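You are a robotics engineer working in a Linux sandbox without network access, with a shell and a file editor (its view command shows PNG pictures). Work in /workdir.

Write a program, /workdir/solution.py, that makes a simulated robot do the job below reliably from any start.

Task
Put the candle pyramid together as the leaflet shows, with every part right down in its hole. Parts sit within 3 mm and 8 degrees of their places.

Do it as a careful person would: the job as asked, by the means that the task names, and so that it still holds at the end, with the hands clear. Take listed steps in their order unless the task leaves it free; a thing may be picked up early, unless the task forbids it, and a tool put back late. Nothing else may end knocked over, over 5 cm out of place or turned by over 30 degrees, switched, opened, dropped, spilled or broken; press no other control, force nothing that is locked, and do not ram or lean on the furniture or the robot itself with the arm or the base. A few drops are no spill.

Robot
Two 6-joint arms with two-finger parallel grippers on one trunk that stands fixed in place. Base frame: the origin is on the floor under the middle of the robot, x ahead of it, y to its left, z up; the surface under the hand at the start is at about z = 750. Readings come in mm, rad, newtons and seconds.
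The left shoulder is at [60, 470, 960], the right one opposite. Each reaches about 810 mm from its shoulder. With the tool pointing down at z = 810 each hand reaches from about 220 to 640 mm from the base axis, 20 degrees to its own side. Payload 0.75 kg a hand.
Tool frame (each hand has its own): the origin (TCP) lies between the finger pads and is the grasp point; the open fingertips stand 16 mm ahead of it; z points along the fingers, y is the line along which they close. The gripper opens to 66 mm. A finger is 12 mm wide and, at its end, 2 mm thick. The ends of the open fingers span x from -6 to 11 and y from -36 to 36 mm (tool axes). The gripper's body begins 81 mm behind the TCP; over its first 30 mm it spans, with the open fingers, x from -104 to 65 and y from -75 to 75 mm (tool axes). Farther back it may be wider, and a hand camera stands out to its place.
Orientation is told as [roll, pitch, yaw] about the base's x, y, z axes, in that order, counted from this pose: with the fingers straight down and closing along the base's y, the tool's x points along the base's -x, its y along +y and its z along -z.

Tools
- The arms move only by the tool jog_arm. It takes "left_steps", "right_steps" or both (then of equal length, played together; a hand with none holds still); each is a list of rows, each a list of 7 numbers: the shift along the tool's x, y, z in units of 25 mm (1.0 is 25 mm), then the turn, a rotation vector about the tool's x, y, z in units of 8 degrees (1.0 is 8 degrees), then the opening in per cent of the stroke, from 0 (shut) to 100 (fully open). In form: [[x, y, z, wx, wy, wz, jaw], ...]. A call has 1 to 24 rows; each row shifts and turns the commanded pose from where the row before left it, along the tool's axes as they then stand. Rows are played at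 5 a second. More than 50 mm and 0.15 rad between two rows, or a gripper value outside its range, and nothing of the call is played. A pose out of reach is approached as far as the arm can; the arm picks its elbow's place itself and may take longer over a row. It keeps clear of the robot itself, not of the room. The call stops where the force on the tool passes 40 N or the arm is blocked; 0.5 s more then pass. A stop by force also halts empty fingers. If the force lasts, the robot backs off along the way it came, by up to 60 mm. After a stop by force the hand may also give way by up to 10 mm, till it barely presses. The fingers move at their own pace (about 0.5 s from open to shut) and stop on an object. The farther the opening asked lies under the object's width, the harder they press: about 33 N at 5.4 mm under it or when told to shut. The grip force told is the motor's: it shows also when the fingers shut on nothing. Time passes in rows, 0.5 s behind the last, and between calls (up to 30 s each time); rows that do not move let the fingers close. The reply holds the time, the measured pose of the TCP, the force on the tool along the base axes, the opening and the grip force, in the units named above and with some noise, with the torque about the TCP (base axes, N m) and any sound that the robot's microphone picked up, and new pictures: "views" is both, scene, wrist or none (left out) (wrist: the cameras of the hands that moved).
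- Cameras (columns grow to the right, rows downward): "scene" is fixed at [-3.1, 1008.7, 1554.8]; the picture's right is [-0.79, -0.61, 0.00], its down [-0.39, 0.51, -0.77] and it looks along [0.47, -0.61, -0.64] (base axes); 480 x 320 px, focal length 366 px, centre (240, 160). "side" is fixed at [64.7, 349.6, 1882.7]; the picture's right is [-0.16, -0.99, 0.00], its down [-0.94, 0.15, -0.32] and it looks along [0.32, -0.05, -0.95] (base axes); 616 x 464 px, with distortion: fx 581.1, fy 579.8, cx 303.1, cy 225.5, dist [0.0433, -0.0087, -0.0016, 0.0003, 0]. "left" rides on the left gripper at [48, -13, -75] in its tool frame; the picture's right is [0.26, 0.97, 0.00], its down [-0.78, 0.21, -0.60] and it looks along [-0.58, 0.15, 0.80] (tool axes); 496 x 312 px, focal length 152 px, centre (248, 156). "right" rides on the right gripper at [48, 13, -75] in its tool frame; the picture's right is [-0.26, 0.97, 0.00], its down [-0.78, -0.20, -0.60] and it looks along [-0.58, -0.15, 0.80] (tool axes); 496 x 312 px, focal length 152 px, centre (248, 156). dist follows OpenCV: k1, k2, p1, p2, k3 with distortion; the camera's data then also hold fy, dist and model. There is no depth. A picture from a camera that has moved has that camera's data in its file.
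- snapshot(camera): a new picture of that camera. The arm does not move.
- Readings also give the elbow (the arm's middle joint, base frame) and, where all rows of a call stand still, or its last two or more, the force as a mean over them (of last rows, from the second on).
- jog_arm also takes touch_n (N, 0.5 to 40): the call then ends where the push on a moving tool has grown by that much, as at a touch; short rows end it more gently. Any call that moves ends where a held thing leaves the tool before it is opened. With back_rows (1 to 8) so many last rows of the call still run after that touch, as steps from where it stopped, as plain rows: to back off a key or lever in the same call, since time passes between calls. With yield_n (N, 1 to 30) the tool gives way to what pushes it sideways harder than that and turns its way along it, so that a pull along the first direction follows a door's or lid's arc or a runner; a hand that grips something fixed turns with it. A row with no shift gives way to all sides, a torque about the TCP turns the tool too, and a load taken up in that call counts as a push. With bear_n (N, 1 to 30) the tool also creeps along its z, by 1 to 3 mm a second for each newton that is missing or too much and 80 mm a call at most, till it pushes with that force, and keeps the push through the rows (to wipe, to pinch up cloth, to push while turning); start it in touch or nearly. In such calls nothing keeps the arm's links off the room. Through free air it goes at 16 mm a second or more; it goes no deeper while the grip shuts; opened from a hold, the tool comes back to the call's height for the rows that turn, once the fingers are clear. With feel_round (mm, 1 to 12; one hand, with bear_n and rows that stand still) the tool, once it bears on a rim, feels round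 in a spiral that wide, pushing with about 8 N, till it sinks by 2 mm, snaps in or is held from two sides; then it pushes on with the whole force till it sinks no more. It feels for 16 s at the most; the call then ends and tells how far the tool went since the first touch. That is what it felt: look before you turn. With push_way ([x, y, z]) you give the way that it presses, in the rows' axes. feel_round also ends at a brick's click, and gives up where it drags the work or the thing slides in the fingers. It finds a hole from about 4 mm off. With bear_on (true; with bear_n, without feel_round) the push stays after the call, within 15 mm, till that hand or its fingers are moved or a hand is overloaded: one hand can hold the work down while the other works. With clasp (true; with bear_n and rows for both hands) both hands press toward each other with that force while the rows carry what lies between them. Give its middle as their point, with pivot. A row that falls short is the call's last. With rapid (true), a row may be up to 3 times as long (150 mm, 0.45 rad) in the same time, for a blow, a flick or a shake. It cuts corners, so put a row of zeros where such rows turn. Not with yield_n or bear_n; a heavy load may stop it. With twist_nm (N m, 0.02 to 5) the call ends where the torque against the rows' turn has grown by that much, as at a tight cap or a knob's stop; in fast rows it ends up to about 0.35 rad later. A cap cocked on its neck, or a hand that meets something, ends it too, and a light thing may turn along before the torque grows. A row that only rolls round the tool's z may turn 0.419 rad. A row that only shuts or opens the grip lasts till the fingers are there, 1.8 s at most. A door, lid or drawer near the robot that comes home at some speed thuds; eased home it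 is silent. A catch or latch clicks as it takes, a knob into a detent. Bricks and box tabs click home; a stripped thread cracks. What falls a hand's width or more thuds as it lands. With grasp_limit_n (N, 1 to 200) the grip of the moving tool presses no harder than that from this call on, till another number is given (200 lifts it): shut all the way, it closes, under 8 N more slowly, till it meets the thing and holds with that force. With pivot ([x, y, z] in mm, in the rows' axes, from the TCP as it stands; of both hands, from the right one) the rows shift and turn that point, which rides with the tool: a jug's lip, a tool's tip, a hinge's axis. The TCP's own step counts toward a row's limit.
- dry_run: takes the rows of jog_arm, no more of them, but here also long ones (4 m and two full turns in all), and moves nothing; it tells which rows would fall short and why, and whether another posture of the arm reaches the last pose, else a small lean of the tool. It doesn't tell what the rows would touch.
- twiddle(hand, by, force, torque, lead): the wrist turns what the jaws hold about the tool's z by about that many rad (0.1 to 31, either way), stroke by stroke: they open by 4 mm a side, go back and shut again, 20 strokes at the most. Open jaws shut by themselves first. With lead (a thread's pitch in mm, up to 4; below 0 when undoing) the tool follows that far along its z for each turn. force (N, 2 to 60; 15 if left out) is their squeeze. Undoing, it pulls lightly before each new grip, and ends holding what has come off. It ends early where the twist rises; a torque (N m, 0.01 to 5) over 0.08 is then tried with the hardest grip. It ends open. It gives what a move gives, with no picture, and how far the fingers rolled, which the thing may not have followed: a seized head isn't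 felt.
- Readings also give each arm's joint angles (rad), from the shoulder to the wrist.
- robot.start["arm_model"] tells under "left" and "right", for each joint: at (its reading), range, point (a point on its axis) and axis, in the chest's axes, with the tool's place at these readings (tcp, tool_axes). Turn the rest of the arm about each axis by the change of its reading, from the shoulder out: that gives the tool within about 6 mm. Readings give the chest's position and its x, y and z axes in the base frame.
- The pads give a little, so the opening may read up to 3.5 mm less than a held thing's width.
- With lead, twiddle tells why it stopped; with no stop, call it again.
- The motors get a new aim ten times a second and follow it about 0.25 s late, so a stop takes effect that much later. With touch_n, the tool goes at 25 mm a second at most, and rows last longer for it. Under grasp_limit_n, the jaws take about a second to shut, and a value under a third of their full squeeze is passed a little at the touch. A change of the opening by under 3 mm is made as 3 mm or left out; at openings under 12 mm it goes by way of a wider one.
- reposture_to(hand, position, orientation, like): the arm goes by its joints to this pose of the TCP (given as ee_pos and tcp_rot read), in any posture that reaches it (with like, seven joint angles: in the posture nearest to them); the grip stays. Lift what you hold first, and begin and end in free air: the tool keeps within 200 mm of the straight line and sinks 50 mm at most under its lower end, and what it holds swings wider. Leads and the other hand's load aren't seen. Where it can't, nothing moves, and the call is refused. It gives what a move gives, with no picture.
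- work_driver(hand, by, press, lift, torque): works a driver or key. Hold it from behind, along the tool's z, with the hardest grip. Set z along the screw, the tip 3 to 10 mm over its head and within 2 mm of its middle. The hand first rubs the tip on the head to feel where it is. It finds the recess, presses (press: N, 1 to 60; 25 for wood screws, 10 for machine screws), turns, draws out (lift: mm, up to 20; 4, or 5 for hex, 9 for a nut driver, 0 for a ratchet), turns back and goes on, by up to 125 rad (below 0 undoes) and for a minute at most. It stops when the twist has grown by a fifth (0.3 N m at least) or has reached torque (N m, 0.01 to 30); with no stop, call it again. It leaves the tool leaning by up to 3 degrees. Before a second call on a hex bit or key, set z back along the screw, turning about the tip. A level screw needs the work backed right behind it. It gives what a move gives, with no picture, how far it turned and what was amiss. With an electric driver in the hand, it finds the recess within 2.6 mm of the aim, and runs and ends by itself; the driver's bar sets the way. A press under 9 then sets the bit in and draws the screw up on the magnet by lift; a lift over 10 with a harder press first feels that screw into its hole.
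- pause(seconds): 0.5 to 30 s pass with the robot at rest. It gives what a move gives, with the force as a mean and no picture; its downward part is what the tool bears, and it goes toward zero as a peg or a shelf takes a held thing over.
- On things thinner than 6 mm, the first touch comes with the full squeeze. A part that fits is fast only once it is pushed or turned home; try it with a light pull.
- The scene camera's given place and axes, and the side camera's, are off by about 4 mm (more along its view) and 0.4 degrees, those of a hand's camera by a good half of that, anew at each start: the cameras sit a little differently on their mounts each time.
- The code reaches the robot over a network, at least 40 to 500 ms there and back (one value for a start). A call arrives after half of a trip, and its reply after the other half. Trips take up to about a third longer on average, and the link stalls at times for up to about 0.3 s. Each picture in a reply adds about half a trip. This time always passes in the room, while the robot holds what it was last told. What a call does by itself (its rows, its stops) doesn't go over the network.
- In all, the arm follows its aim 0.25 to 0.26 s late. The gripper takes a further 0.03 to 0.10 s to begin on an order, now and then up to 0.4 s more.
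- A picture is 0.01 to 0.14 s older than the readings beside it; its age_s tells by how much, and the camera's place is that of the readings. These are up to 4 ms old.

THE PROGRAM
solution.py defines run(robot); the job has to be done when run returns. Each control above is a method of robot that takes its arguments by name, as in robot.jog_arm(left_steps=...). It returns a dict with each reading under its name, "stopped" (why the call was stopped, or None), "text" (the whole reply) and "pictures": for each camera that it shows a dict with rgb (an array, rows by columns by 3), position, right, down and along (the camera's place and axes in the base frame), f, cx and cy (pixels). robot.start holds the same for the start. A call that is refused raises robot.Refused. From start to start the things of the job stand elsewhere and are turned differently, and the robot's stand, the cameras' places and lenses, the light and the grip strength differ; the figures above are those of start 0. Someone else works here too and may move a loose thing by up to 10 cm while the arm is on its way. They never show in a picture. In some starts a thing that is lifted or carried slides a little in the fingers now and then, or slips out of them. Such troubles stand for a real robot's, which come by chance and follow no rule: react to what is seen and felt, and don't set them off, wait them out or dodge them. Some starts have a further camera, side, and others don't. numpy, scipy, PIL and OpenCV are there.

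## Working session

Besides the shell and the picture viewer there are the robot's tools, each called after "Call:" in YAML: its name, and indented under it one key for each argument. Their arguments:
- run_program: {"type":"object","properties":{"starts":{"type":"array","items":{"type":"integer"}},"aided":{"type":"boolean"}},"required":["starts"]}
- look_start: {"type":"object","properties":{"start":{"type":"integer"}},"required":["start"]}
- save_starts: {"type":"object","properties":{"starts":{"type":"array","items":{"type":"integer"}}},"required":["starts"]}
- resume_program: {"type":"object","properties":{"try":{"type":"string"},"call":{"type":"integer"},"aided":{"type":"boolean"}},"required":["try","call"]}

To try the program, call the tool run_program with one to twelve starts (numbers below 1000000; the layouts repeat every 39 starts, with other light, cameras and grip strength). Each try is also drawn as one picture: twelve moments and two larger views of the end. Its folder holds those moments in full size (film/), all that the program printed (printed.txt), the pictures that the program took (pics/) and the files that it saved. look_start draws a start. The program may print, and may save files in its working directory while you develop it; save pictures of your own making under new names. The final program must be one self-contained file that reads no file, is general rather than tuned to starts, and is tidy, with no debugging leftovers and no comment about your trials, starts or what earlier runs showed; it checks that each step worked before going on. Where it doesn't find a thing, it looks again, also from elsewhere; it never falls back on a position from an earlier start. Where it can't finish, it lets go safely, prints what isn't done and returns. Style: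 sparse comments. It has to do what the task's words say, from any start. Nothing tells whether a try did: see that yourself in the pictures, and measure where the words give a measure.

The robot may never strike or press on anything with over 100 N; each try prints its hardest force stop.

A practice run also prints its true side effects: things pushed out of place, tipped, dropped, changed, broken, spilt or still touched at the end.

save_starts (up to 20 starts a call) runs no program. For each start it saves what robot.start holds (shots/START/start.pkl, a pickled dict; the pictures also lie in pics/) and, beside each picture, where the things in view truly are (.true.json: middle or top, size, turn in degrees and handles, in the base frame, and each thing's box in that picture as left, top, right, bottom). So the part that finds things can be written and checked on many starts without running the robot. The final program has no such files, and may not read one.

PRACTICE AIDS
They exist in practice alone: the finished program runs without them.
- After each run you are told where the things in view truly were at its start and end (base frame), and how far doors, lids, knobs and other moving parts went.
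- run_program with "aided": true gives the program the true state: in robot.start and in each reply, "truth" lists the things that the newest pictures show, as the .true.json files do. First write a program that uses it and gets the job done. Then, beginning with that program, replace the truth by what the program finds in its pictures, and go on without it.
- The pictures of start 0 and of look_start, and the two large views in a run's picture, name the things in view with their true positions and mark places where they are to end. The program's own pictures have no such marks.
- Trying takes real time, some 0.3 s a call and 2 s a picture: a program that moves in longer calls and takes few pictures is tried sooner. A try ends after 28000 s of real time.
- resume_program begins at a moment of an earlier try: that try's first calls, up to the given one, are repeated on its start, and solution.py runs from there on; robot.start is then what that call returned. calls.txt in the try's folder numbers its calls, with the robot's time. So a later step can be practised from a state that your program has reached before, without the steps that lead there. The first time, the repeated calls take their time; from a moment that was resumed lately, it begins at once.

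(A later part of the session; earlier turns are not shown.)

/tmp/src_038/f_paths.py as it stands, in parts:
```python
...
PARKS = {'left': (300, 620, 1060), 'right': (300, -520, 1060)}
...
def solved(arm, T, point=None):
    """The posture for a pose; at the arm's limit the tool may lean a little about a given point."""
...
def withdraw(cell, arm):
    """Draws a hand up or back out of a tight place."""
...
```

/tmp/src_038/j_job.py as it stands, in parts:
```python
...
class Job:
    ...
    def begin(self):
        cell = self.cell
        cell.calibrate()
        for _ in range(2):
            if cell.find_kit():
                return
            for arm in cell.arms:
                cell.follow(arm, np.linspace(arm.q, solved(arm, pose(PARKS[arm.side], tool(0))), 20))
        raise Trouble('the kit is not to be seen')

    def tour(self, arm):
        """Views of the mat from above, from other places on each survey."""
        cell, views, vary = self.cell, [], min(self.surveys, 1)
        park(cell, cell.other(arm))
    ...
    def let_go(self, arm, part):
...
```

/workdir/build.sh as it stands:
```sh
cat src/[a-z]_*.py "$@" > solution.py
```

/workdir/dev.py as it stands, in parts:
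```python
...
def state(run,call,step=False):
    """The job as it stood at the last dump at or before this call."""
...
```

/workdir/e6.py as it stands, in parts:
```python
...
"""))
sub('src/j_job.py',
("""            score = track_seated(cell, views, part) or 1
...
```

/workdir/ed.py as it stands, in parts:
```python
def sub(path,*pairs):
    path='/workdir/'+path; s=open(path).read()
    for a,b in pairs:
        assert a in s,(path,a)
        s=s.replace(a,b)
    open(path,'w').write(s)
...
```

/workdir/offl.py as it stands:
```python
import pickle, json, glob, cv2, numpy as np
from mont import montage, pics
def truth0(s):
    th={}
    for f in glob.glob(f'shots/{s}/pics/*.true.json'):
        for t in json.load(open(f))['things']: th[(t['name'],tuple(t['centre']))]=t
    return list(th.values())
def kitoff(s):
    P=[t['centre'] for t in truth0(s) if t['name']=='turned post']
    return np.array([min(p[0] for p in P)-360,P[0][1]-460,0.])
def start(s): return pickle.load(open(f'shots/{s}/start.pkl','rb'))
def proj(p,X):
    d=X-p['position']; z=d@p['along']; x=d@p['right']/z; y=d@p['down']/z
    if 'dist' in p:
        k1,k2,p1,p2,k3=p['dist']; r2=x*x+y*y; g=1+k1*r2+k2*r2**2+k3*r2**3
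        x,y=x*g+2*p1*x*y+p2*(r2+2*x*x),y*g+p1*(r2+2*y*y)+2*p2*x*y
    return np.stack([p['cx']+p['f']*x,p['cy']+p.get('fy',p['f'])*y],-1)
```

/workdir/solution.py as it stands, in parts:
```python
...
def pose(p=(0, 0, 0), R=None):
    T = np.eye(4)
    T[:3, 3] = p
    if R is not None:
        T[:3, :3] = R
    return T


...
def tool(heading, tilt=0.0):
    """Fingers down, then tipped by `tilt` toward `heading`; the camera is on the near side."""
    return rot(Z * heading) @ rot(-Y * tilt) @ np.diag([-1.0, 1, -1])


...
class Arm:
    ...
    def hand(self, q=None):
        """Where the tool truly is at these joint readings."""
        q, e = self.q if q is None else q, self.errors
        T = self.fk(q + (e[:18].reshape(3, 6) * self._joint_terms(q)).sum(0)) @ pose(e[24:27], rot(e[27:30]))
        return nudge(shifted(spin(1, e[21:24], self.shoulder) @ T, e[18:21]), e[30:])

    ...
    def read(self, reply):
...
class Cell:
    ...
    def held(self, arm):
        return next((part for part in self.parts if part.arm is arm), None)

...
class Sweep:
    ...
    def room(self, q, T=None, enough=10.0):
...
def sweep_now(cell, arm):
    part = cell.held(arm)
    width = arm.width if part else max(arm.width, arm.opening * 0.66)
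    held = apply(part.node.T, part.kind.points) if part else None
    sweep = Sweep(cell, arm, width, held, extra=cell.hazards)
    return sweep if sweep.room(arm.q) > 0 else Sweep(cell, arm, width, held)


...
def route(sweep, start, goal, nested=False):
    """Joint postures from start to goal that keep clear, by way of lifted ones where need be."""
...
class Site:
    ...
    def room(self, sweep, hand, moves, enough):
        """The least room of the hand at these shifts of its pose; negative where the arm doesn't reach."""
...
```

```bash
cd /workdir && cat src/f_paths.py
```

```text
# ---------------------------------------------------------------- keeping clear

def finger_cloud():
    fine, coarse = FINGERS[1].surface(3.5)[0], FINGERS[1].surface(8.0)[0]
    return np.vstack([fine[fine[:, 2] > -5], coarse[coarse[:, 2] <= -5]])


BACK_OFF, HOVER, SHOULDER = 40.0, 16.0, np.eye(6)[1]
PARKS = {'left': (300, 620, 1060), 'right': (300, -520, 1060)}
LEANS = [Z, -Z, *np.c_[polygon(1, 8), np.zeros(8)]]
FINGER_CLOUD, PALM_CLOUD = finger_cloud(), PALM.surface(14.0)[0]


def finger_points(width):
    one = FINGER_CLOUD + (0, width / 2, 0)
    return np.vstack([one, one * (1, -1, 1)])


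class Sweep:
    """How far a hand, with what it holds, keeps from everything else."""

    def __init__(self, cell, arm, width, held=None, ignore=(), extra=(), alone=False):
        self.arm = arm
        self.points = np.vstack([finger_points(width), PALM_CLOUD])
        self.margins = np.interp(self.points[:, 2], (-90, -50, 0, 18), (7, 3.5, 1.5, 0.5))
        if held is not None:
            self.points = np.vstack([self.points, held])
            self.margins = np.r_[self.margins, np.zeros(len(held))]
        self.floor = cell.kit.T[2, 3] - 12
        bodies = [(b.shape, b.world()) for b in (*cell.fixtures, cell.room, cell.stand)] + list(extra)
        bodies += [(p.kind.shape, p.world()) for p in cell.parts if p not in ignore and p.arm is not arm
                   and not (alone and p.arm)]
        if not alone:
            other = cell.other(arm)
            bodies += hand_bodies(other, other.q, other.width)
        self.bodies = [(shape, inv(T), apply(T, shape.middle)) for shape, T in bodies]

    def room(self, q, T=None, enough=10.0):
        P = apply(self.arm.hand(q) if T is None else T, self.points)
        elbow, wrist = self.arm.frames(q)[1][2:4]
        P, margins = np.vstack([P, np.linspace(elbow, wrist, 8)]), np.r_[self.margins, np.full(8, 50)]
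        least = min(enough, (P[:, 2] - self.floor - margins).min())
        for shape, back, middle in self.bodies:
            if least < -4:
                break
            near = dot(P - middle, P - middle) < (shape.radius + margins + least) ** 2
            if near.any():
                reach = margins[near].max() + least + 1
                least = min(least, (shape.distance(apply(back, P[near]), reach) - margins[near]).min())
        return least

    def passes(self, a, b, need, slack):
        """Whether the straight way in joint space keeps `need` mm clear; less is asked near the tight postures."""
        lever, s = np.array([700, 700, 600, 330, 330, 110.0]), 0.0
        length = norm((b - a) * lever) + 1e-6
        while s < 1:
            q = a + (b - a) * s
            wanted = min([need] + [room - 1 + 0.08 * norm((q - at) * lever) for at, room in slack])
            room = self.room(q, enough=45.0)
            if room < wanted:
                return False
            s += max(room - wanted / 2, 8) / length
        return True


def hand_bodies(arm, q, width):
    T = arm.hand(q)
    return [(PALM, T), *((s, T @ pose((0, side * width / 2, 0))) for side, s in FINGERS.items()),
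            *((LINK, link) for link in arm.links(q))]


def sweep_now(cell, arm):
    part = cell.held(arm)
    width = arm.width if part else max(arm.width, arm.opening * 0.66)
    held = apply(part.node.T, part.kind.points) if part else None
    sweep = Sweep(cell, arm, width, held, extra=cell.hazards)
    return sweep if sweep.room(arm.q) > 0 else Sweep(cell, arm, width, held)


def way_out(sweep, q):
    """Postures that lead out of a tight place, each with more room than the one before."""
    arm, way = sweep.arm, [q]
    while len(way) < 14:
        T = arm.hand(way[-1])
        steps = [arm.solve(shifted(T, 10 * unit(d))) for d in (*LEANS, *(d + Z for d in LEANS[2:]), -T[:3, 2])]
        rooms = [-99 if q is None or np.abs(q - way[-1]).max() > 0.3 else sweep.room(q, enough=45.0) for q in steps]
        if max(rooms) < sweep.room(way[-1], enough=45.0) + 0.5:
            break
        way.append(steps[np.argmax(rooms)])
    return way


def route(sweep, start, goal, nested=False):
    """Joint postures from start to goal that keep clear, by way of lifted ones where need be."""
    arm = sweep.arm
    slack = [(q, sweep.room(q, enough=30.0)) for q in (start, goal)]

    def lifted(q, height, way=0, jitter=0.0):
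        T, up = arm.hand(q), None
        if way < 3:
            up = arm.solve(shifted(T, (Z + unit((arm.shoulder - T[:3, 3]) * (1, 1, 0)) * 0.3 * way) * height))
        if up is None or np.abs(up - q).max() > 1.2:
            up = q - SHOULDER * height / 450
        return np.clip(up + RNG.normal(size=6) * (1, 1, 1, 1, 1, 0) * jitter, arm.low, arm.high)

    def ways():
        yield []
        for way, height in itertools.product((0, 3, 1), (40, 80, 130, 190)):
            yield [lifted(start, height, way), lifted(goal, height, way)]
        for n in range(45):
            heights, kinds = RNG.uniform((20, 70, 70, 20), (60, 260, 260, 60)), RNG.integers(0, 5, 2).repeat(2)
            ends = start, start, goal, goal
            yield [lifted(q, h, way, (h > 60) * n / 150) for q, h, way in zip(ends, heights, kinds)]

    for need in 22, 12, 6, 2:
        for way in ways():
            way = [start, *way, goal]
            if all(sweep.passes(a, b, need, slack) for a, b in zip(way, way[1:])):
                return way
        if need == 12 and not nested:
            out, back = way_out(sweep, start), way_out(sweep, goal)[::-1]
            with contextlib.suppress(Trouble):
                return out[:-1] + route(sweep, out[-1], back[0], True) + back[1:]
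    raise Trouble('no clear way for the %s arm' % arm.side)


def travel(cell, arm, goal, short=False, sweep=None):
    """Goes to a posture; with `short`, only as far as there is ample room."""
    for _ in range(3):
        cell.resync(arm)
        sweep = sweep or sweep_now(cell, arm)
        way, path = route(sweep, arm.q, goal), []
        for a, b in zip(way, way[1:]):
            count = 2 + int(max(norm(arm.fk(a)[:3, 3] - arm.fk(b)[:3, 3]) / 26, np.abs(b - a).max() / 0.085))
            path += [a + (b - a) * (0.5 * s + 1.5 * s * s - s ** 3) for s in np.arange(1, count + 1) / count]
        most = max(sweep.room(q, enough=31.0) for q in path[::3]) if short else 0
        while short and path and sweep.room(path[-1], enough=30.0) < min(30, most - 1):
            path.pop()
        if not path or cell.follow(arm, path) and np.abs(arm.q - path[-1]).max() < 2.5 * DEG:
            return
    raise Trouble('the %s arm is held up' % arm.side)


def solved(arm, T, point=None):
    """The posture for a pose; at the arm's limit the tool may lean a little about a given point."""
    q = arm.solve(T)
    for by in () if point is None else np.radians([1, 2, 4, 7, 11]):
        if q is None:
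            leaning = (arm.solve(spin(by, axis, apply(T, point)) @ T) for axis in LEANS)
            q = min((q for q in leaning if q is not None), key=lambda q: awkwardness(arm, q), default=None)
    if q is None:
        raise Trouble('out of the reach of the %s arm' % arm.side)
    return q


def first_reached(arm, goals):
    return next((T for T in goals if arm.solve(T) is not None), goals[-1])


def withdraw(cell, arm):
    """Draws a hand up or back out of a tight place."""
    cell.resync(arm)
    for _ in range(8):
        sweep, T = sweep_now(cell, arm), arm.hand()
        if sweep.room(arm.q) > 8:
            return
        goals = [shifted(T, 15 * way) for way in (Z, unit(Z - T[:3, 2]), -T[:3, 2])]
        rooms = [-99 if arm.solve(U) is None else sweep.room(arm.solve(U), U) for U in goals]
        slide(cell, arm, goals[0 if cell.held(arm) and rooms[0] > -99 else int(np.argmax(rooms))], 5.0)


def park(cell, arm):
    q = solved(arm, pose(PARKS[arm.side], tool(0)))
    if np.abs(q - arm.q).max() > 0.1:
        travel(cell, arm, q)


def reach(cell, arm, goal, review):
    """Goes to the pose that goal() gives; on the way, with room still to spare, review() gets a fresh view."""
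    travel(cell, arm, solved(arm, goal()), short=True)
    review(cell.look(arm))
    travel(cell, arm, solved(arm, goal()))


def slide(cell, arm, goal, step=8.0, tolerance=None, point=PAD, loose=np.zeros(3)):
    """Moves a point on the tool in a straight line, and then, if asked, trims till it is within the tolerance."""
    start = arm.hand() @ pose(point)
    d = gap(goal @ pose(point), start)
    length = max(norm(d[:3]), norm(d[3:]) * 200)
    count = 1 + int(length / step)
    path = [solved(arm, nudge(start, d * k / count) @ pose(-point), point) for k in range(1, count + 1)]
    if np.abs(np.diff([arm.q, *path], axis=0)).max() > 0.7:
        raise Trouble('no straight way for the %s arm' % arm.side)
    if (length > 3 or not tolerance or not arm.in_step) and not cell.follow(arm, path):
        raise Trouble('the %s arm is held up' % arm.side)
    if tolerance:
        cell.settle(arm, path[-1], tolerance, point, loose)


def back_off(cell, arm, way):
    goals = [shifted(arm.hand(), way * BACK_OFF * share) for share in (1, 0.75, 0.5, 0.3)]
    slide(cell, arm, first_reached(arm, goals), 6.0)


def vantage(cell, arm, target, distance, cost, suits=None):
    """A clear posture from which the hand's camera has the target in the open upper half of its picture."""
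    sweep, found = Sweep(cell, arm, arm.width, extra=cell.hazards), []
    heading = math.atan2(*(target - arm.shoulder)[1::-1])
    for turn, slope, far, (u, v) in itertools.product(
            np.radians([0, -15, 15, -30, 30, -50, 50, -75, 75]), np.radians([5, 15, 25, 35, 45, 55, 65, 80]),
            distance * np.array([1, 1.3, 1.7, 2.3]), ((0, -0.3), (0, -0.6))):
        sight = rot(Z * (heading + turn)) @ (math.cos(slope), 0, -math.sin(slope))
        ray = arm.mount[:3, :3] @ unit((u, v, 1))
        R = tool(heading + turn, math.pi / 2 - slope - math.atan2(-ray[0], ray[2]))
        R = swing(R @ ray, sight) @ R
        T = pose(target - far * sight - R @ arm.mount[:3, 3], R)
        if arm.ik(T) is not None:
            found.append((cost(sight, far) + 0.2 * abs(turn) - 0.2 * v, len(found), T))
    for _, _, T in sorted(found):
        q = arm.solve(T)
        if q is not None and sweep.room(q, T, 25.0) >= 25 and (suits is None or suits(T @ arm.mount)):
            return q
    return None
```

```bash
cd /workdir && python - <<'E'
from ed import *
sub('src/f_paths.py',("PARKS = {'left': (300, 620, 1060), 'right': (300, -520, 1060)}","PARKS, LEFT_REST = {'left': (300, 620, 1060), 'right': (300, -520, 1060)}, (230, 230, 1120)"),
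("""def park(cell, arm):
    q = solved(arm, pose(PARKS[arm.side], tool(0)))""","""def park(cell, arm, at=None):
    q = solved(arm, pose(at or PARKS[arm.side], tool(0)))"""))
sub('src/j_job.py',("""        for arm in cell.arms:
            try:
                withdraw(cell, arm)
                if cell.held(arm):
                    self.let_go(arm, cell.held(arm))
                park(cell, arm)
""","""        for arm, at in ((cell.right, None), (cell.left, LEFT_REST)):
            try:
                withdraw(cell, arm)
                if cell.held(arm):
                    self.let_go(arm, cell.held(arm))
                park(cell, arm, at)
"""))
E
sh build.sh; python - <<'E'
import ast,re,collections
src=open('/workdir/solution.py').read(); t=ast.parse(src)
names=collections.Counter()
for n in ast.walk(t):
    if isinstance(n,ast.Name) and isinstance(n.ctx,ast.Load): names[n.id]+=1
    if isinstance(n,ast.Attribute) and isinstance(n.ctx,ast.Load): names[n.attr]+=1
for n in ast.walk(t):
    if isinstance(n,(ast.FunctionDef,ast.ClassDef)) and not names[n.name] and not n.name.startswith('__'): print('unused def',n.name)
    if isinstance(n,ast.Name) and isinstance(n.ctx,ast.Store) and not names[n.id] and n.id!='_': print('unused name',n.id,n.lineno)
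    if isinstance(n,ast.Attribute) and isinstance(n.ctx,ast.Store) and not names[n.attr]: print('unused attr',n.attr,n.lineno)
    if isinstance(n,ast.FunctionDef):
        used={x.id for x in ast.walk(n) if isinstance(x,ast.Name) and isinstance(x.ctx,ast.Load)}
        for a in n.args.args:
            if a.arg not in used and a.arg!='self': print('unused arg',n.name,a.arg)
        for x in ast.walk(n):
            if isinstance(x,ast.Name) and isinstance(x.ctx,ast.Store) and x.id not in used and x.id!='_': print('unused local',n.name,x.id)
print(len(src.splitlines()),len(src))
E
grep -n "print(\|open(\|truth\|pickle\|import \|time\." solution.py; grep -n "#" solution.py
```

```text
2911 142018
6:import contextlib
7:import itertools
8:import math
10:import cv2
11:import numpy as np
12:from scipy.spatial import ConvexHull
2883:                print('trouble:', error)
2897:                print('trouble:', error)
2900:        print('not done: ' + ', '.join(undone) if undone else 'the pyramid is complete')
2908:        print('nothing is done:', error)
19:# ---------------------------------------------------------------- poses
96:# ---------------------------------------------------------------- shapes
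297:# ---------------------------------------------------------------- the kit (mm; origin under the middle of the base)
477:# ---------------------------------------------------------------- seeing
479:# Material, mean of (log R/G, log B/G, log brightness) against the mat's, Cholesky factor of the spread; in hundredths.
726:# ---------------------------------------------------------------- the arms
748:# How far each joint rests from its aim after it has turned down, and up; and how far that may differ.
753:# Spread of the errors learnt from pictures: zero, give and gain of each joint, stand, tool, rest at this posture.
890:# ---------------------------------------------------------------- the robot in its room
1207:# ---------------------------------------------------------------- keeping clear
1432:# ---------------------------------------------------------------- finding parts
1606:# ---------------------------------------------------------------- choosing grasps
1931:# ---------------------------------------------------------------- taking and leaving parts
2271:SEEMING_LEAN = 0.35 * DEG  # of an upright post, away from a camera that looks down along it
2514:# ---------------------------------------------------------------- the job
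2746:        # Vanes go in so that they balance, and the hub is turned to suit the arm.
```

```bash
cd /workdir && cat src/d_arm.py src/e_cell.py
```

```text
# ---------------------------------------------------------------- the arms

def finger_shape(side):
    def inner(z):
        return 0.75 + 0.087 * (15 - z)

    mirror, s = np.diag([1.0, side, 1, 1]), Shape(1.5)
    blade = [(x, inner(18) + t, 18) for x in (-2.2, 7.8) for t in (0, 1.4)]
    blade += [(x, y, z) for x, z in ((-26.2, -53.9), (19.5, -39.4)) for y in (inner(z), 26.8)]
    knuckle = [(17.4 + 10 * math.cos(a), -48.8 + 10 * math.sin(a)) for a in np.radians([-70, -25, 15, 50, 85])]
    s.hull(BLACK, apply(mirror, blade))
    s.hull(BLACK, apply(mirror, [(x, y, z) for x, z in knuckle + [(0, -50)] for y in (inner(z), 27)]), edges=False)
    s.box(BLACK, (-17, 19), (inner(-57), 27), (-90, -52), mirror, edges=False).done()
    s.edges = s.edges[(s.edges[:, 2] > -30) | ((s.edges[:, 2] > -48) & (s.edges[:, 0] < 0))]
    return s


FINGERS = {side: finger_shape(side) for side in (1, -1)}
PALM = Shape().box(OTHER, (-50, 50), (-75, 75), (-150, -81), edges=False).box(
    OTHER, (-104, 66), (-32, 32), (-150, -81), edges=False).box(
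    OTHER, (32, 68), (-32, 32), (-90, -58), edges=False).lathe(OTHER, [(42, -235), (42, -150)]).done()
LINK = Shape().lathe(OTHER, [(50, -30), (50, 310)]).done()
# How far each joint rests from its aim after it has turned down, and up; and how far that may differ.
LAG = np.radians([[0.3, 1.6, 0.9, 0.12, 0.14, 0.24], [-0.28, 0.27, 0.12, -0.12, -0.11, -0.2]])
LAG_RANGE = np.radians([0.15, 0.6, 0.35, 0.08, 0.12, 0.12])
WEIGHTS = np.array([[8.0], [8], [8.5]]) / 1000 * (np.arange(6) <= [[1], [2], [5]])
WRIST_SAG = np.radians([0, 0, 0, 0.78, 0.6, 0])
# Spread of the errors learnt from pictures: zero, give and gain of each joint, stand, tool, rest at this posture.
ERRORS = np.r_[np.array([1, 1, 1.2, 2.5, 2, 2.5, 0.01, 0.1, 0.2, 0.5, 0.7, 0.01, 0.4, 0.5, 0.3, 0.3, 0.5, 0.2]) * DEG,
               5, 4, 4, np.full(3, 0.4 * DEG), 1, 1, 2.5, np.full(3, 0.3 * DEG), 1, 1, 1, np.full(3, 0.22 * DEG)]


class Arm:
    def __init__(self, robot, side):
        self.robot, self.side = robot, side
        model = robot.start['arm_model'][side]
        points, axes, at, ranges = (np.delete(model[k], 2, 0) for k in ('point', 'axis', 'at', 'range'))
        self.signs = np.where([1, 0, 0, 1, 0, 1], np.sign(axes[0, 2]), 1.0)
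        self.shoulder = points[1] + robot.start['chest position']
        upper = points[2] - points[1]
        self.upper, self.fore, self.palm = norm(upper), norm(points[4] - points[2]), norm(model['tcp'] - points[4])
        self.crook = math.atan2((rot(-Z * at[0] * self.signs[0]) @ upper)[0], upper[2]) - at[1]
        self.low, self.high = ranges[:, 0] + 0.08, ranges[:, 1] - 0.08
        self.low[4] = 0.2
        self.lag = LAG.copy()
        self.errors, self.doubt = np.zeros(len(ERRORS)), np.diag(ERRORS ** 2)
        self.q, self.opening, self.node, self.body = None, 100.0, None, None
        self.read(robot.start)
        self.aim, self.in_step = self.q.copy(), False
        self.mount = inv(self.fk(self.q)) @ camera_pose(robot.start['pictures'][side])

    def frames(self, q):
        waist = rot(Z * q[0])
        fore = waist @ rot(Y * (q[1] + q[2]))
        rolled = fore @ rot(Z * q[3])
        R = rolled @ rot(Y * q[4]) @ rot(Z * q[5])
        elbow = self.shoulder + waist @ (math.sin(q[1] + self.crook), 0, math.cos(q[1] + self.crook)) * self.upper
        wrist = elbow + fore[:, 2] * self.fore
        return (pose(wrist + R[:, 2] * self.palm, R), np.array([self.shoulder] * 2 + [elbow] + [wrist] * 3),
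                np.array([Z, waist[:, 1], waist[:, 1], fore[:, 2], rolled[:, 1], R[:, 2]]))

    def fk(self, q):
        return self.frames(q)[0]

    def jacobian(self, q, point=(0, 0, 0)):
        T, points, axes = self.frames(q)
        return np.vstack([cross(axes, apply(T, point) - points).T, axes.T])

    def ik(self, T):
        w = T[:3, 3] - T[:3, 2] * self.palm - self.shoulder
        d, a, b = norm(w), self.upper, self.fore
        if not 100 < d < a + b - 0.5:
            return None
        down, q0 = math.atan2(math.hypot(w[0], w[1]), w[2]), math.atan2(w[1], w[0])
        q1 = down - math.acos((a * a + d * d - b * b) / (2 * a * d)) - self.crook
        pitch = down + math.acos((b * b + d * d - a * a) / (2 * b * d))
        R = (rot(Z * q0) @ rot(Y * pitch)).T @ T[:3, :3]
        return np.array([q0, q1, pitch - q1, math.atan2(R[1, 2], R[0, 2]), math.acos(np.clip(R[2, 2], -1, 1)),
                         math.atan2(R[2, 1], -R[2, 0])])

    def allows(self, q):
        return q is not None and (q > self.low).all() and (q < self.high).all()

    def weight(self, q):
        """Rough torque of the arm's own weight at each joint, in N m."""
        T, points, axes = self.frames(q)
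        middles = np.vstack([(points[1:3] + 2 * points[2:4]) / 3, points[3] + 75 * T[:3, 2]])
        return (WEIGHTS * dot(middles[:, None] - points, cross(axes, Z))).sum(0)

    def lags(self, q):
        weight = self.weight(q)
        load = np.r_[1, np.clip(weight[1:3] / (6.5, 4.2), (0.3, 0.6), 2), 1, 1, 1]
        return self.lag * load + WRIST_SAG * weight

    def _joint_terms(self, q):
        return np.array([np.ones(6), self.weight(q), q - (0, 0.3, 1.3, 0, 1, 0)])

    def hand(self, q=None):
        """Where the tool truly is at these joint readings."""
        q, e = self.q if q is None else q, self.errors
        T = self.fk(q + (e[:18].reshape(3, 6) * self._joint_terms(q)).sum(0)) @ pose(e[24:27], rot(e[27:30]))
        return nudge(shifted(spin(1, e[21:24], self.shoulder) @ T, e[18:21]), e[30:])

    def error_rates(self):
        T, J = self.fk(self.q), self.jacobian(self.q)
        stand = np.eye(6)
        stand[:3, 3:] = cross(np.eye(3), T[:3, 3] - self.shoulder).T
        return np.hstack([*(J * t for t in self._joint_terms(self.q)), stand, np.kron(np.eye(2), T[:3, :3]), np.eye(6)])

    def belief(self):
        H = self.error_rates()
        return self.hand(), H @ self.doubt @ H.T + spread(0.12, 0.03)

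    def learn(self, T, cov):
        """Takes in the tool's pose and its covariance after a fit that began from belief()."""
        mean, before = self.belief()
        gain = self.doubt @ self.error_rates().T @ np.linalg.inv(before)
        self.errors = self.errors + gain @ gap(T, mean)
        self.doubt = self.doubt - gain @ (before - cov) @ gain.T
        self.errors[30:] += gap(T, self.hand())

    def lose_bearings(self):
        self.doubt[18:24, 18:24] += spread(3, (0.05, 0.05, 0.6))

    def solve(self, T):
        """Joint readings at which the tool truly stands at T, or None."""
        aim = T
        for _ in range(4):
            q = self.ik(aim)
            if q is None:
                return None
            miss = gap(T, self.hand(q))
            if norm(miss[:3]) < 0.03:
                break
            aim = nudge(aim, miss)
        return q if self.allows(q) else None

    def read(self, reply):
        q = np.delete(reply[self.side + '_joint angles'], 2) * self.signs
        roll, pitch, yaw = reply[self.side + '_tcp_rot']
        T = pose(reply[self.side + '_ee_pos'], rot(Z * yaw) @ rot(Y * pitch) @ rot(X * roll) @ np.diag([-1.0, 1, -1]))
        weights = np.array([8, 8, 8, 1500, 1500, 1500.0])
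        J = self.jacobian(q) * weights[:, None]
        q = q + np.linalg.solve(J.T @ J + 2500 ** 2 * np.eye(6), J.T @ (weights * gap(T, self.fk(q))))
        if self.q is not None:
            keep = np.where(np.arange(len(ERRORS)) < 30, 1, math.exp(-norm(q - self.q) / 0.8))
            self.errors = self.errors * keep
            self.doubt = self.doubt * np.outer(keep, keep) + np.diag((1 - keep ** 2) * ERRORS ** 2)
        self.q, self.width, self.reply = q, reply[self.side + '_gripper_width'], reply

    def links(self, q=None):
        _, points, _ = self.frames(self.q if q is None else q)
        return [pose(a, swing(Z, b - a)) for a, b in (points[1:3], points[2:4])]


def camera_pose(picture):
    U, _, V = np.linalg.svd(np.c_[picture['right'], picture['down'], picture['along']])
    return pose(picture['position'], U @ V)


def finger_nodes(hand, width):
    return [Node(pose((0, side * width / 2, 0)), hand, shape) for side, shape in FINGERS.items()]


# ---------------------------------------------------------------- the robot in its room

MAT_HEIGHT, LEAFLET_AT = 762.0, 127.0
KIT, BASE = kit_shape(), base_shape()
ROOM = Shape().box(TABLE, (-265, 135), (-560, 520), (-40, -12), edges=False).box(
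    OTHER, (0, 6), (-232, 197), (-10, 300), pose((LEAFLET_AT, 0, -2), rot(Y * 22 * DEG)), edges=False).done()

STAND = Shape().box(OTHER, (-250, 172), (-620, 620), (-260, -126), edges=False).lathe(
    OTHER, [(85, -126), (85, 30)], (60, 470, 0)).lathe(OTHER, [(85, -126), (85, 30)], (60, -470, 0)).done()


class Trouble(Exception):
    pass


class Lost(Trouble):
    """A part isn't where it was believed to be."""

    def __init__(self, part):
        super().__init__('the %s is not where it was' % part.kind.name)
        self.part = part


class Part:
    """A part that lies loose on the kit, hangs in an arm's hand or sits in its seat."""

    def __init__(self, kind, T, cov, on):
        self.kind, self.node, self.tries, self.moves = kind, Node(None, None, kind.shape), 0, 0
        self.right_way_round = 2.5
        self.rest(T, cov, on)

    def world(self):
        return self.node.world() if self.arm is None else self.arm.hand() @ self.node.T

    def rest(self, T, cov, on, seat=None):
        self.node.T, self.node.parent = inv(on.world()) @ T, on
        self.cov, self.arm, self.seat = cov, None, seat

    def hang(self, arm, T, cov):
        self.node.T, self.node.parent = T, arm.node
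        self.cov, self.arm, self.seat = cov, arm, None


class Seat:
    """A place for a part on the kit or on another part.

    `gates` are the heights over it where the part meets a rim, `drop` is the height at which it is let go, and
    `turn` is how far the hub has to be turned first to bring a slot here."""

    def __init__(self, T, gates, on, final=False, drop=0.0, turn=0.0):
        self.T, self.gates, self.on, self.final, self.drop, self.turn = T, gates, on, final, drop, turn
        self.cost = drop / 3 + (1 + abs(turn) * 0.8 if turn else 0)

    def world(self):
        return self.on.world() @ self.T


class Cell:
    def __init__(self, robot):
        self.robot, self.parts, self.hazards, self.failed, self.mats = robot, [], [], [], {}
        self.left, self.right = self.arms = Arm(robot, 'left'), Arm(robot, 'right')
        self.kit, self.room = Node(np.eye(4), None, KIT), Node(np.eye(4), None, ROOM)
        self.base = Node(np.eye(4), self.kit, BASE)
        self.fixtures = [self.kit, self.base]
        self.stand = Node(pose(robot.start['chest position']), None, STAND)
        self.fixed = {name: Node(camera_pose(p)) for name, p in robot.start['pictures'].items()
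                      if name not in ('left', 'right')}

    def other(self, arm):
        return self.right if arm is self.left else self.left

    def held(self, arm):
        return next((part for part in self.parts if part.arm is arm), None)

    def riders(self, part):
        return [p for p in self.parts if p.node.parent is part.node]

    def forget(self, part):
        for rider in self.riders(part):
            rider.rest(rider.world(), rider.cov, self.kit)
        self.parts = [p for p in self.parts if p is not part]

    def call(self, name, **arguments):
        try:
            reply = getattr(self.robot, name)(**arguments)
        except self.robot.Refused as error:
            self.left.in_step = self.right.in_step = False
            raise Trouble('refused: %s' % error)
        if 'left_ee_pos' in reply:
            for arm in self.arms:
                arm.read(reply)
        return reply

    def play(self, arm, aims, **options):
        """Sends a row for each aim, given as joint angles. Tells whether all were played."""
        rows, T, ahead = [], arm.fk(arm.aim), list(aims)
        while ahead:
            step = inv(T) @ arm.fk(ahead[0])
            shift, turn = step[:3, 3], rotvec(step[:3, :3])
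            if norm(shift) > 48 or norm(turn) > 0.14 or np.abs(ahead[0] - arm.aim).max() > 0.15:
                ahead.insert(0, (arm.aim + ahead[0]) / 2)
            else:
                rows.append([*(shift / 25).tolist(), *(turn / (8 * DEG)).tolist(), arm.opening])
                T, arm.aim = arm.fk(ahead[0]), ahead.pop(0)
        for k in range(0, len(rows), 24):
            reply = self.call('jog_arm', **{arm.side + '_steps': rows[k:k + 24]}, **options)
            arm.in_step = not reply['stopped'] and 'out of reach' not in reply['text']
            if self.held(arm) and arm.width < 1.2:
                raise Lost(self.held(arm))
            if not arm.in_step:
                return False
        return True

    def resync(self, arm):
        """Sets the commanded pose, which is unknown at first and after a stop, to where the arm rests."""
        aim = arm.q - arm.lags(arm.q).mean(0)
        T = arm.fk(aim)
        R = T[:3, :3] @ np.diag([-1.0, 1, -1])
        turn = [math.atan2(R[2, 1], R[2, 2]), -math.asin(R[2, 0]), math.atan2(R[1, 0], R[0, 0])]
        self.call('reposture_to', hand=arm.side, position=T[:3, 3].tolist(), orientation=turn,
                  like=np.insert(aim * arm.signs, 2, 0).tolist())
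        arm.aim, arm.in_step = aim, True

    def follow(self, arm, path, **options):
        """Takes the joints through these readings, leading each by its friction, and leaves them slack there."""
        if not arm.in_step:
            self.resync(arm)
        aims, last, way = [], arm.q, np.zeros(6)
        for q in path:
            moving = np.abs(q - last) > 0.05 * DEG
            way, last = np.where(moving, np.sign(q - last), way), np.where(moving, q, last)
            down, up = arm.lags(q)
            aims.append(q - (down + up) / 2 + way * (down - up) / 2)
        far = np.abs(path[-1] - arm.q) > 1.5 * DEG
        done = self.play(arm, aims + [aims[-1], path[-1] - (down + up) / 2], **options)
        if done and np.abs(arm.q - path[-1]).max() < 1.2 * DEG:
            arm.lag += 0.15 * np.array([way < 0, way > 0]) * far * (arm.q - path[-1])
            arm.lag = np.clip(arm.lag, LAG - LAG_RANGE, LAG + LAG_RANGE)
        return done

    def settle(self, arm, goal, tolerance, point, loose=np.zeros(3)):
        """Frees the sticking joints with short kicks till a point on the tool is in place; `loose` matters less."""
        J, extra = arm.jacobian(goal, point), np.zeros(6)
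        J = np.vstack([(np.eye(3) - 0.75 * np.outer(loose, loose)) @ J[:3], 35 * J[3:]])
        choices = [np.array(c, bool) for c in itertools.product((0, 1), repeat=6) if 0 < sum(c) <= 5]
        for _ in range(8):
            miss = goal - arm.q
            if norm(J[:3] @ miss) < tolerance and norm(J[3:] @ miss) < max(tolerance / 2, 0.4):
                return
            best = min(choices, key=lambda chosen: self._remainder(J, miss, chosen)[1] ** 2 + 0.07 * chosen.sum()
                       + ((J * chosen * 0.06 * DEG) ** 2).sum())
            step = self._remainder(J, miss, best)[0]
            down, up = arm.lags(arm.q)
            rest, way = arm.q - (down + up) / 2, np.sign(step)
            kick, before = way * ((down - up) / 2 + extra) + step, arm.q
            if not self.play(arm, [rest + kick, rest + kick, rest + step]):
                raise Trouble('the %s arm is held up' % arm.side)
            extra = np.where(best, np.where((arm.q - before) * way < 0.3 * np.abs(step), extra + 0.08 * DEG, 0), extra)

    @staticmethod
    def _remainder(J, miss, chosen):
        step = np.zeros(6)
        A = J[:, chosen]
        step[chosen] = np.linalg.solve(A.T @ A + 100 * np.eye(chosen.sum()), A.T @ J @ miss)
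        return step, norm(J @ (miss - step))

    def grip(self, arm, width, **options):
        arm.opening = float(np.clip(width / 0.66, 0, 100))
        self.call('jog_arm', **{arm.side + '_steps': [[0] * 6 + [arm.opening]] * 3}, **options)

    def mat(self, name, picture):
        if name not in self.mats:
            colour = mat_colour(picture['rgb'])
            if colour is None:
                return next(iter(self.mats.values()), np.array([85.0, 115, 85]))
            self.mats[name] = colour
        return self.mats[name]

    def calibrate(self):
        """Finds how each hand camera sits, from its view of the fingers at several openings."""
        cameras, views = [Node(arm.mount, Node(np.eye(4))) for arm in self.arms], ([], [])
        for opening in (22, 55, 100):
            rows = [[0] * 6 + [opening]] * 4
            pictures = self.call('jog_arm', left_steps=rows, right_steps=rows, views='wrist')['pictures']
            for arm, camera, seen in zip(self.arms, cameras, views):
                picture, fingers = pictures[arm.side], finger_nodes(camera.parent, arm.width)
                seen.append(View(picture, camera, self.mat(arm.side, picture), fingers, camera.parent))
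        for arm, camera, seen in zip(self.arms, cameras, views):
            fingers = [b for view in seen for b in view.bodies]
            align(seen, fingers, camera, spread(2.5, 0.1))
            fit(seen, fingers, {camera: (arm.mount, spread(2.5, 0.12))}, ROUGH[1:] + FINE)
            arm.mount = camera.T

    def stage(self):
        """Fresh nodes for the hands as they stand, and all that a camera may see."""
        bodies = [*self.fixtures, self.room, self.stand]
        for arm in self.arms:
            arm.node = Node(arm.hand())
            bodies += finger_nodes(arm.node, arm.width) + [Node(T, None, LINK) for T in arm.links()]
            arm.body = Node(np.eye(4), arm.node, PALM)
            bodies.append(arm.body)
        for part in self.parts:
            if part.arm:
                part.node.parent = part.arm.node
        return bodies + [part.node for part in self.parts]

    def dress(self, views):
        """Brings earlier views up to date with the parts that are known now."""
        shapes = [kind.shape for kind in KINDS]
        for view in views:
            view.bodies = [b for b in view.bodies if b.shape not in shapes] + [p.node for p in self.parts if not p.arm]
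        return views

    def search_kit(self, views):
        """Matches the kit's plan against the fixed cameras' pictures, laid flat on the table."""
        cell, half = 5.0, 110
        x, y = np.mgrid[-400:1400:cell, -900:1300:cell]
        floor = np.stack([x, y, np.full(x.shape, MAT_HEIGHT)], -1)
        green, brown = np.zeros((2, *x.shape), np.float32)
        for view in views:
            uv, depth = view.project(floor)
            seen = view.inside(uv) & (depth > 0)
            mat, wood = view.lookup(MAT, uv), np.maximum(view.lookup(RACK, uv), view.lookup(BOARD, uv))
            green += seen * (mat - 0.7 * view.lookup(TABLE, uv))
            brown += seen * wood
        u, v = np.mgrid[-half:half + 1, -half:half + 1] * cell
        eye = np.array([0, 0, 2e4])
        rays = unit(np.stack([u, v, 0 * u], -1).reshape(-1, 3) - eye)
        plan = cast([(KIT, np.eye(4)), (BASE, self.base.T)], eye, rays)[1].reshape(u.shape)
        rim = cv2.dilate((plan != OTHER).astype(np.uint8), np.ones((13, 13))) & (plan == OTHER)
        plans = (plan == MAT) - 2.0 * rim, 3.0 * ((plan == RACK) | (plan == BOARD))
        best = -np.inf
        for turn in range(0, 360, 3):
            warp = cv2.getRotationMatrix2D((half, half), turn, 1)
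            score = sum(cv2.matchTemplate(seen, cv2.warpAffine(p.astype(np.float32), warp, p.shape), cv2.TM_CCORR)
                        for seen, p in zip((green, brown), plans))
            if score.max() > best:
                best, (i, j) = score.max(), np.unravel_index(score.argmax(), score.shape)
                self.kit.T = pose(floor[i + half, j + half], rot(Z * turn * DEG))

    def find_kit(self):
        views = self.overview()
        self.search_kit(views)
        align(views, self.fixtures, self.kit, sliding(10, 2))
        priors = {self.kit: (self.kit.T, sliding(10, 2)), **{v.camera: (v.camera.T, spread(5, 0.5)) for v in views}}
        fit(views, self.fixtures, priors, ROUGH + FINE)
        self.room.T = self.kit.T
        return support(views, self.fixtures)[0] > 0.4

    def follow_kit(self, views):
        """Finds the kit again after it has been shifted."""
        align(views, self.fixtures, self.kit, sliding(6, 3))
        fit(views, self.fixtures, {self.kit: (self.kit.T, sliding(6, 3))}, ROUGH + FINE)

    def search_base(self, views):
        """Tries places all over the mat for the pyramid's base, which stands loose on it."""
        before, found = self.base.T, []
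        places = np.array(list(itertools.product(range(-130, 131, 5), range(-130, 131, 5), [0])))
        rings = [(BOARD, np.c_[polygon(75, 20) + polygon(95, 28), np.full(48, BOARD_TOP)]),
                 (MAT, np.c_[polygon(122, 32), np.zeros(32)])]
        score = sum(view.lookup(colour, view.project(apply(self.kit.T, places[:, None] + ring))[0]).sum(1)
                    for view in views for colour, ring in rings)
        for turn in range(-45, 45, 10):
            self.base.T = pose(places[score.argmax()], rot(Z * turn * DEG) @ before[:3, :3])
            fit(views, [self.base], {self.base: (self.base.T, sliding(6, 6))}, ROUGH[2:] + FINE)
            found.append((support(views, [self.base])[0], turn, self.base.T))
        self.base.T = max(found)[2]

    def check_kit(self):
        """Tells whether the kit and the base still stand where they did, and finds them if not."""
        views, same = self.overview(), True
        for node, searches in ((self.kit, (self.search_kit, self.follow_kit)), (self.base, (self.search_base,))):
            before, score = node.T, support(views, [node])[0]
            for search in searches:
                search(views)
            if support(views, [node])[0] < max(score + 0.15, 0.45):
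                node.T = before
            else:
                same = False
                for arm in self.arms:
                    arm.lose_bearings()
        return same

    def overview(self):
        pictures = {name: self.call('snapshot', camera=name)['pictures'][name] for name in self.fixed}
        bodies = self.stage()
        return [View(p, self.fixed[name], self.mat(name, p), list(bodies)) for name, p in pictures.items()]

    def look(self, arm, pressed=False):
        """Takes the hand's picture and finds the hand's true place against the kit; a pressed one teaches nothing."""
        picture = self.call('snapshot', camera=arm.side)['pictures'][arm.side]
        bodies = [body for body in self.stage() if body is not arm.body]
        view = View(picture, Node(arm.mount, arm.node), self.mat(arm.side, picture), bodies, arm.node)
        mean, cov = arm.belief()
        cov = cov + pressed * spread(2, 0.6)
        vague, base, tried = np.trace(cov[3:, 3:]) > (1.2 * DEG) ** 2, self.base.T, []
        for handicap, astray, pushed in ((0, 0, False), (0.02, 1, False), (0.08, 0, True), (0.04, 4, False)):
            arm.node.T, self.base.T = mean, base
            drift = sliding(8, 4) if pushed else sliding(0.4 + 0.4 * pressed, 0.2)
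            if vague or astray:
                align([view], self.fixtures, arm.node, cov + spread(5, 0.7) * astray, 900)
            if pushed:
                fit([view], [self.kit], {arm.node: (mean, cov)}, ROUGH[2:] + FINE[:2])
                align([view], [self.base], self.base, drift)
            found = fit([view], self.fixtures, {arm.node: (mean, cov), self.base: (base, drift)}, ROUGH[1:] + FINE)
            score, count = support([view], self.fixtures)
            tried.append((score - handicap, handicap, score, count, arm.node.T, self.base.T, found[arm.node]))
            if all(good > 0.58 or n < 25 for good, n in (support([view], [node]) for node in self.fixtures)):
                break
        view.score, count, T, self.base.T, doubt = max(tried)[2:]
        view.sure = view.score > 0.55 and count > 28
        arm.node.T, self.base.T = (T, self.base.T) if view.sure else (mean, base)
        if view.sure and not pressed:
            arm.learn(T, doubt)
        return view
```

```bash
cd /workdir && sh build.sh dev_trace.py dev_log.py && cat > t121.py <<'E'
exec(open('dev.py').read())
import glob
for r in sorted(glob.glob('runs/043_*'))[:12]:
    n=int(open(r+'/calls.txt').read().split('\n')[-2].split()[0])
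    j=state(r[5:],n-8); c=j.cell; arm=c.left
    q=solved(arm,pose(LEFT_REST,tool(0))); sw=sweep_now(c,arm); t=time.time()
    w=route(sw,arm.q,q)
    print(r[5:],np.round(q,2),len(w),'room',round(sw.room(q,enough=200.0)),round(time.time()-t,1))
E
python t121.py; sh build.sh; python -c "exec(open('solution.py').read()); print('ok')"; tail -12 solution.py; awk 'length>120' solution.py
```

```text
043_start195 [-0.87 -0.23  1.61 -0.16  1.76 -0.85] 6 room 200 0.3
043_start198 [-0.98 -0.2   1.59  0.07  1.74 -0.94] 6 room 148 0.4
043_start202 [-0.96 -0.19  1.58  0.01  1.76 -0.98] 6 room 200 0.8
043_start207 [-0.94 -0.21  1.6  -0.05  1.74 -0.99] 4 room 200 0.1
043_start209 [-1.   -0.18  1.57  0.1   1.76 -0.89] 6 room 200 0.4
043_start210 [-0.94 -0.22  1.61 -0.01  1.74 -0.96] 4 room 200 0.1
043_start211 [-0.96 -0.19  1.59  0.01  1.75 -0.93] 6 room 200 0.4
043_start221 [-0.96 -0.2   1.6   0.01  1.73 -0.92] 4 room 200 0.3
043_start224 [-0.95 -0.21  1.6  -0.02  1.74 -0.91] 6 room 178 0.5
043_start226 [-1.01 -0.19  1.58  0.06  1.73 -0.92] 6 room 200 1.3
043_start232 [-0.92 -0.21  1.59 -0.07  1.77 -0.92] 6 room 178 0.3
043_start233 [-0.93 -0.22  1.6  -0.09  1.72 -0.99] 6 room 175 0.3
ok
        print('not done: ' + ', '.join(undone) if undone else 'the pyramid is complete')


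def run(robot):
    job = Job(robot)
    try:
        job.begin()
    except Trouble as error:
        print('nothing is done:', error)
        return
    job.work()
    job.finish()
```

```bash
cd /workdir && cp solution.py /tmp/solution_plain.py && sh build.sh dev_trace.py dev_log.py && cat > t121.py <<'E'
exec(open('dev.py').read())
import glob
for r in sorted(glob.glob('runs/043_*'))[:12]:
    n=max(int(l.split()[0]) for l in open(r+'/calls.txt') if 'snapshot' in l)
    j=state(r[5:],n); c=j.cell; arm=c.left
    sw=sweep_now(c,arm); out=[]
    for at in (LEFT_REST,PARKS['left']):
        q=solved(arm,pose(at,tool(0)))
        w=route(sw,arm.q,q)
        P=[a+(b-a)*s for a,b in zip(w,w[1:]) for s in np.linspace(0,1,12)]
        out.append((len(w),round(min(sw.room(x,enough=100.0) for x in P))))
    print(r[5:],np.round(arm.hand()[:3,3]),np.round(c.right.hand()[:3,3]),round(sw.room(arm.q,enough=100.0)),out)
E
python t121.py; sh build.sh
```

```text
043_start195 [ 344.  354. 1002.] [ 299. -520. 1060.] 33 [(2, 33), (2, 27)]
043_start198 [ 326.  234. 1002.] [ 301. -521. 1060.] 31 [(2, 31), (4, 31)]
043_start202 [ 355.  316. 1000.] [ 300. -520. 1061.] 35 [(2, 35), (2, 35)]
043_start207 [ 497.  300. 1010.] [ 299. -520. 1061.] 26 [(2, 26), (2, 26)]
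043_start209 [ 362.  232. 1004.] [ 301. -520. 1060.] 30 [(2, 30), (2, 30)]
043_start210 [ 506.  290. 1012.] [ 301. -520. 1058.] 25 [(2, 25), (2, 25)]
043_start211 [ 382.  233. 1001.] [ 300. -521. 1060.] 48 [(2, 48), (4, 48)]
043_start221 [ 364.  234. 1000.] [ 301. -521. 1060.] 56 [(2, 56), (4, 49)]
043_start224 [326. 236. 999.] [ 300. -520. 1061.] 51 [(2, 51), (4, 51)]
043_start226 [ 349.  245. 1002.] [ 300. -520. 1059.] 36 [(2, 36), (2, 29)]
043_start232 [ 335.  242. 1004.] [ 300. -521. 1060.] 38 [(2, 38), (2, 32)]
043_start233 [ 323.  241. 1000.] [ 300. -519. 1060.] 45 [(2, 45), (4, 45)]
```

```bash
cd /workdir && cmp solution.py /tmp/solution_plain.py && grep -c "truth\|trace" solution.py; md5sum solution.py; rm -rf /tmp/src_044; cp -r src /tmp/src_044
```

```text
2
83ab18209c3e1ad9a36400f6b92b5306  solution.py
```

```bash
cd /workdir && grep -n "truth\|trace" solution.py
```

```text
45:    s, c = norm(v), (np.trace(R) - 1) / 2
1185:        vague, base, tried = np.trace(cov[3:, 3:]) > (1.2 * DEG) ** 2, self.base.T, []
```

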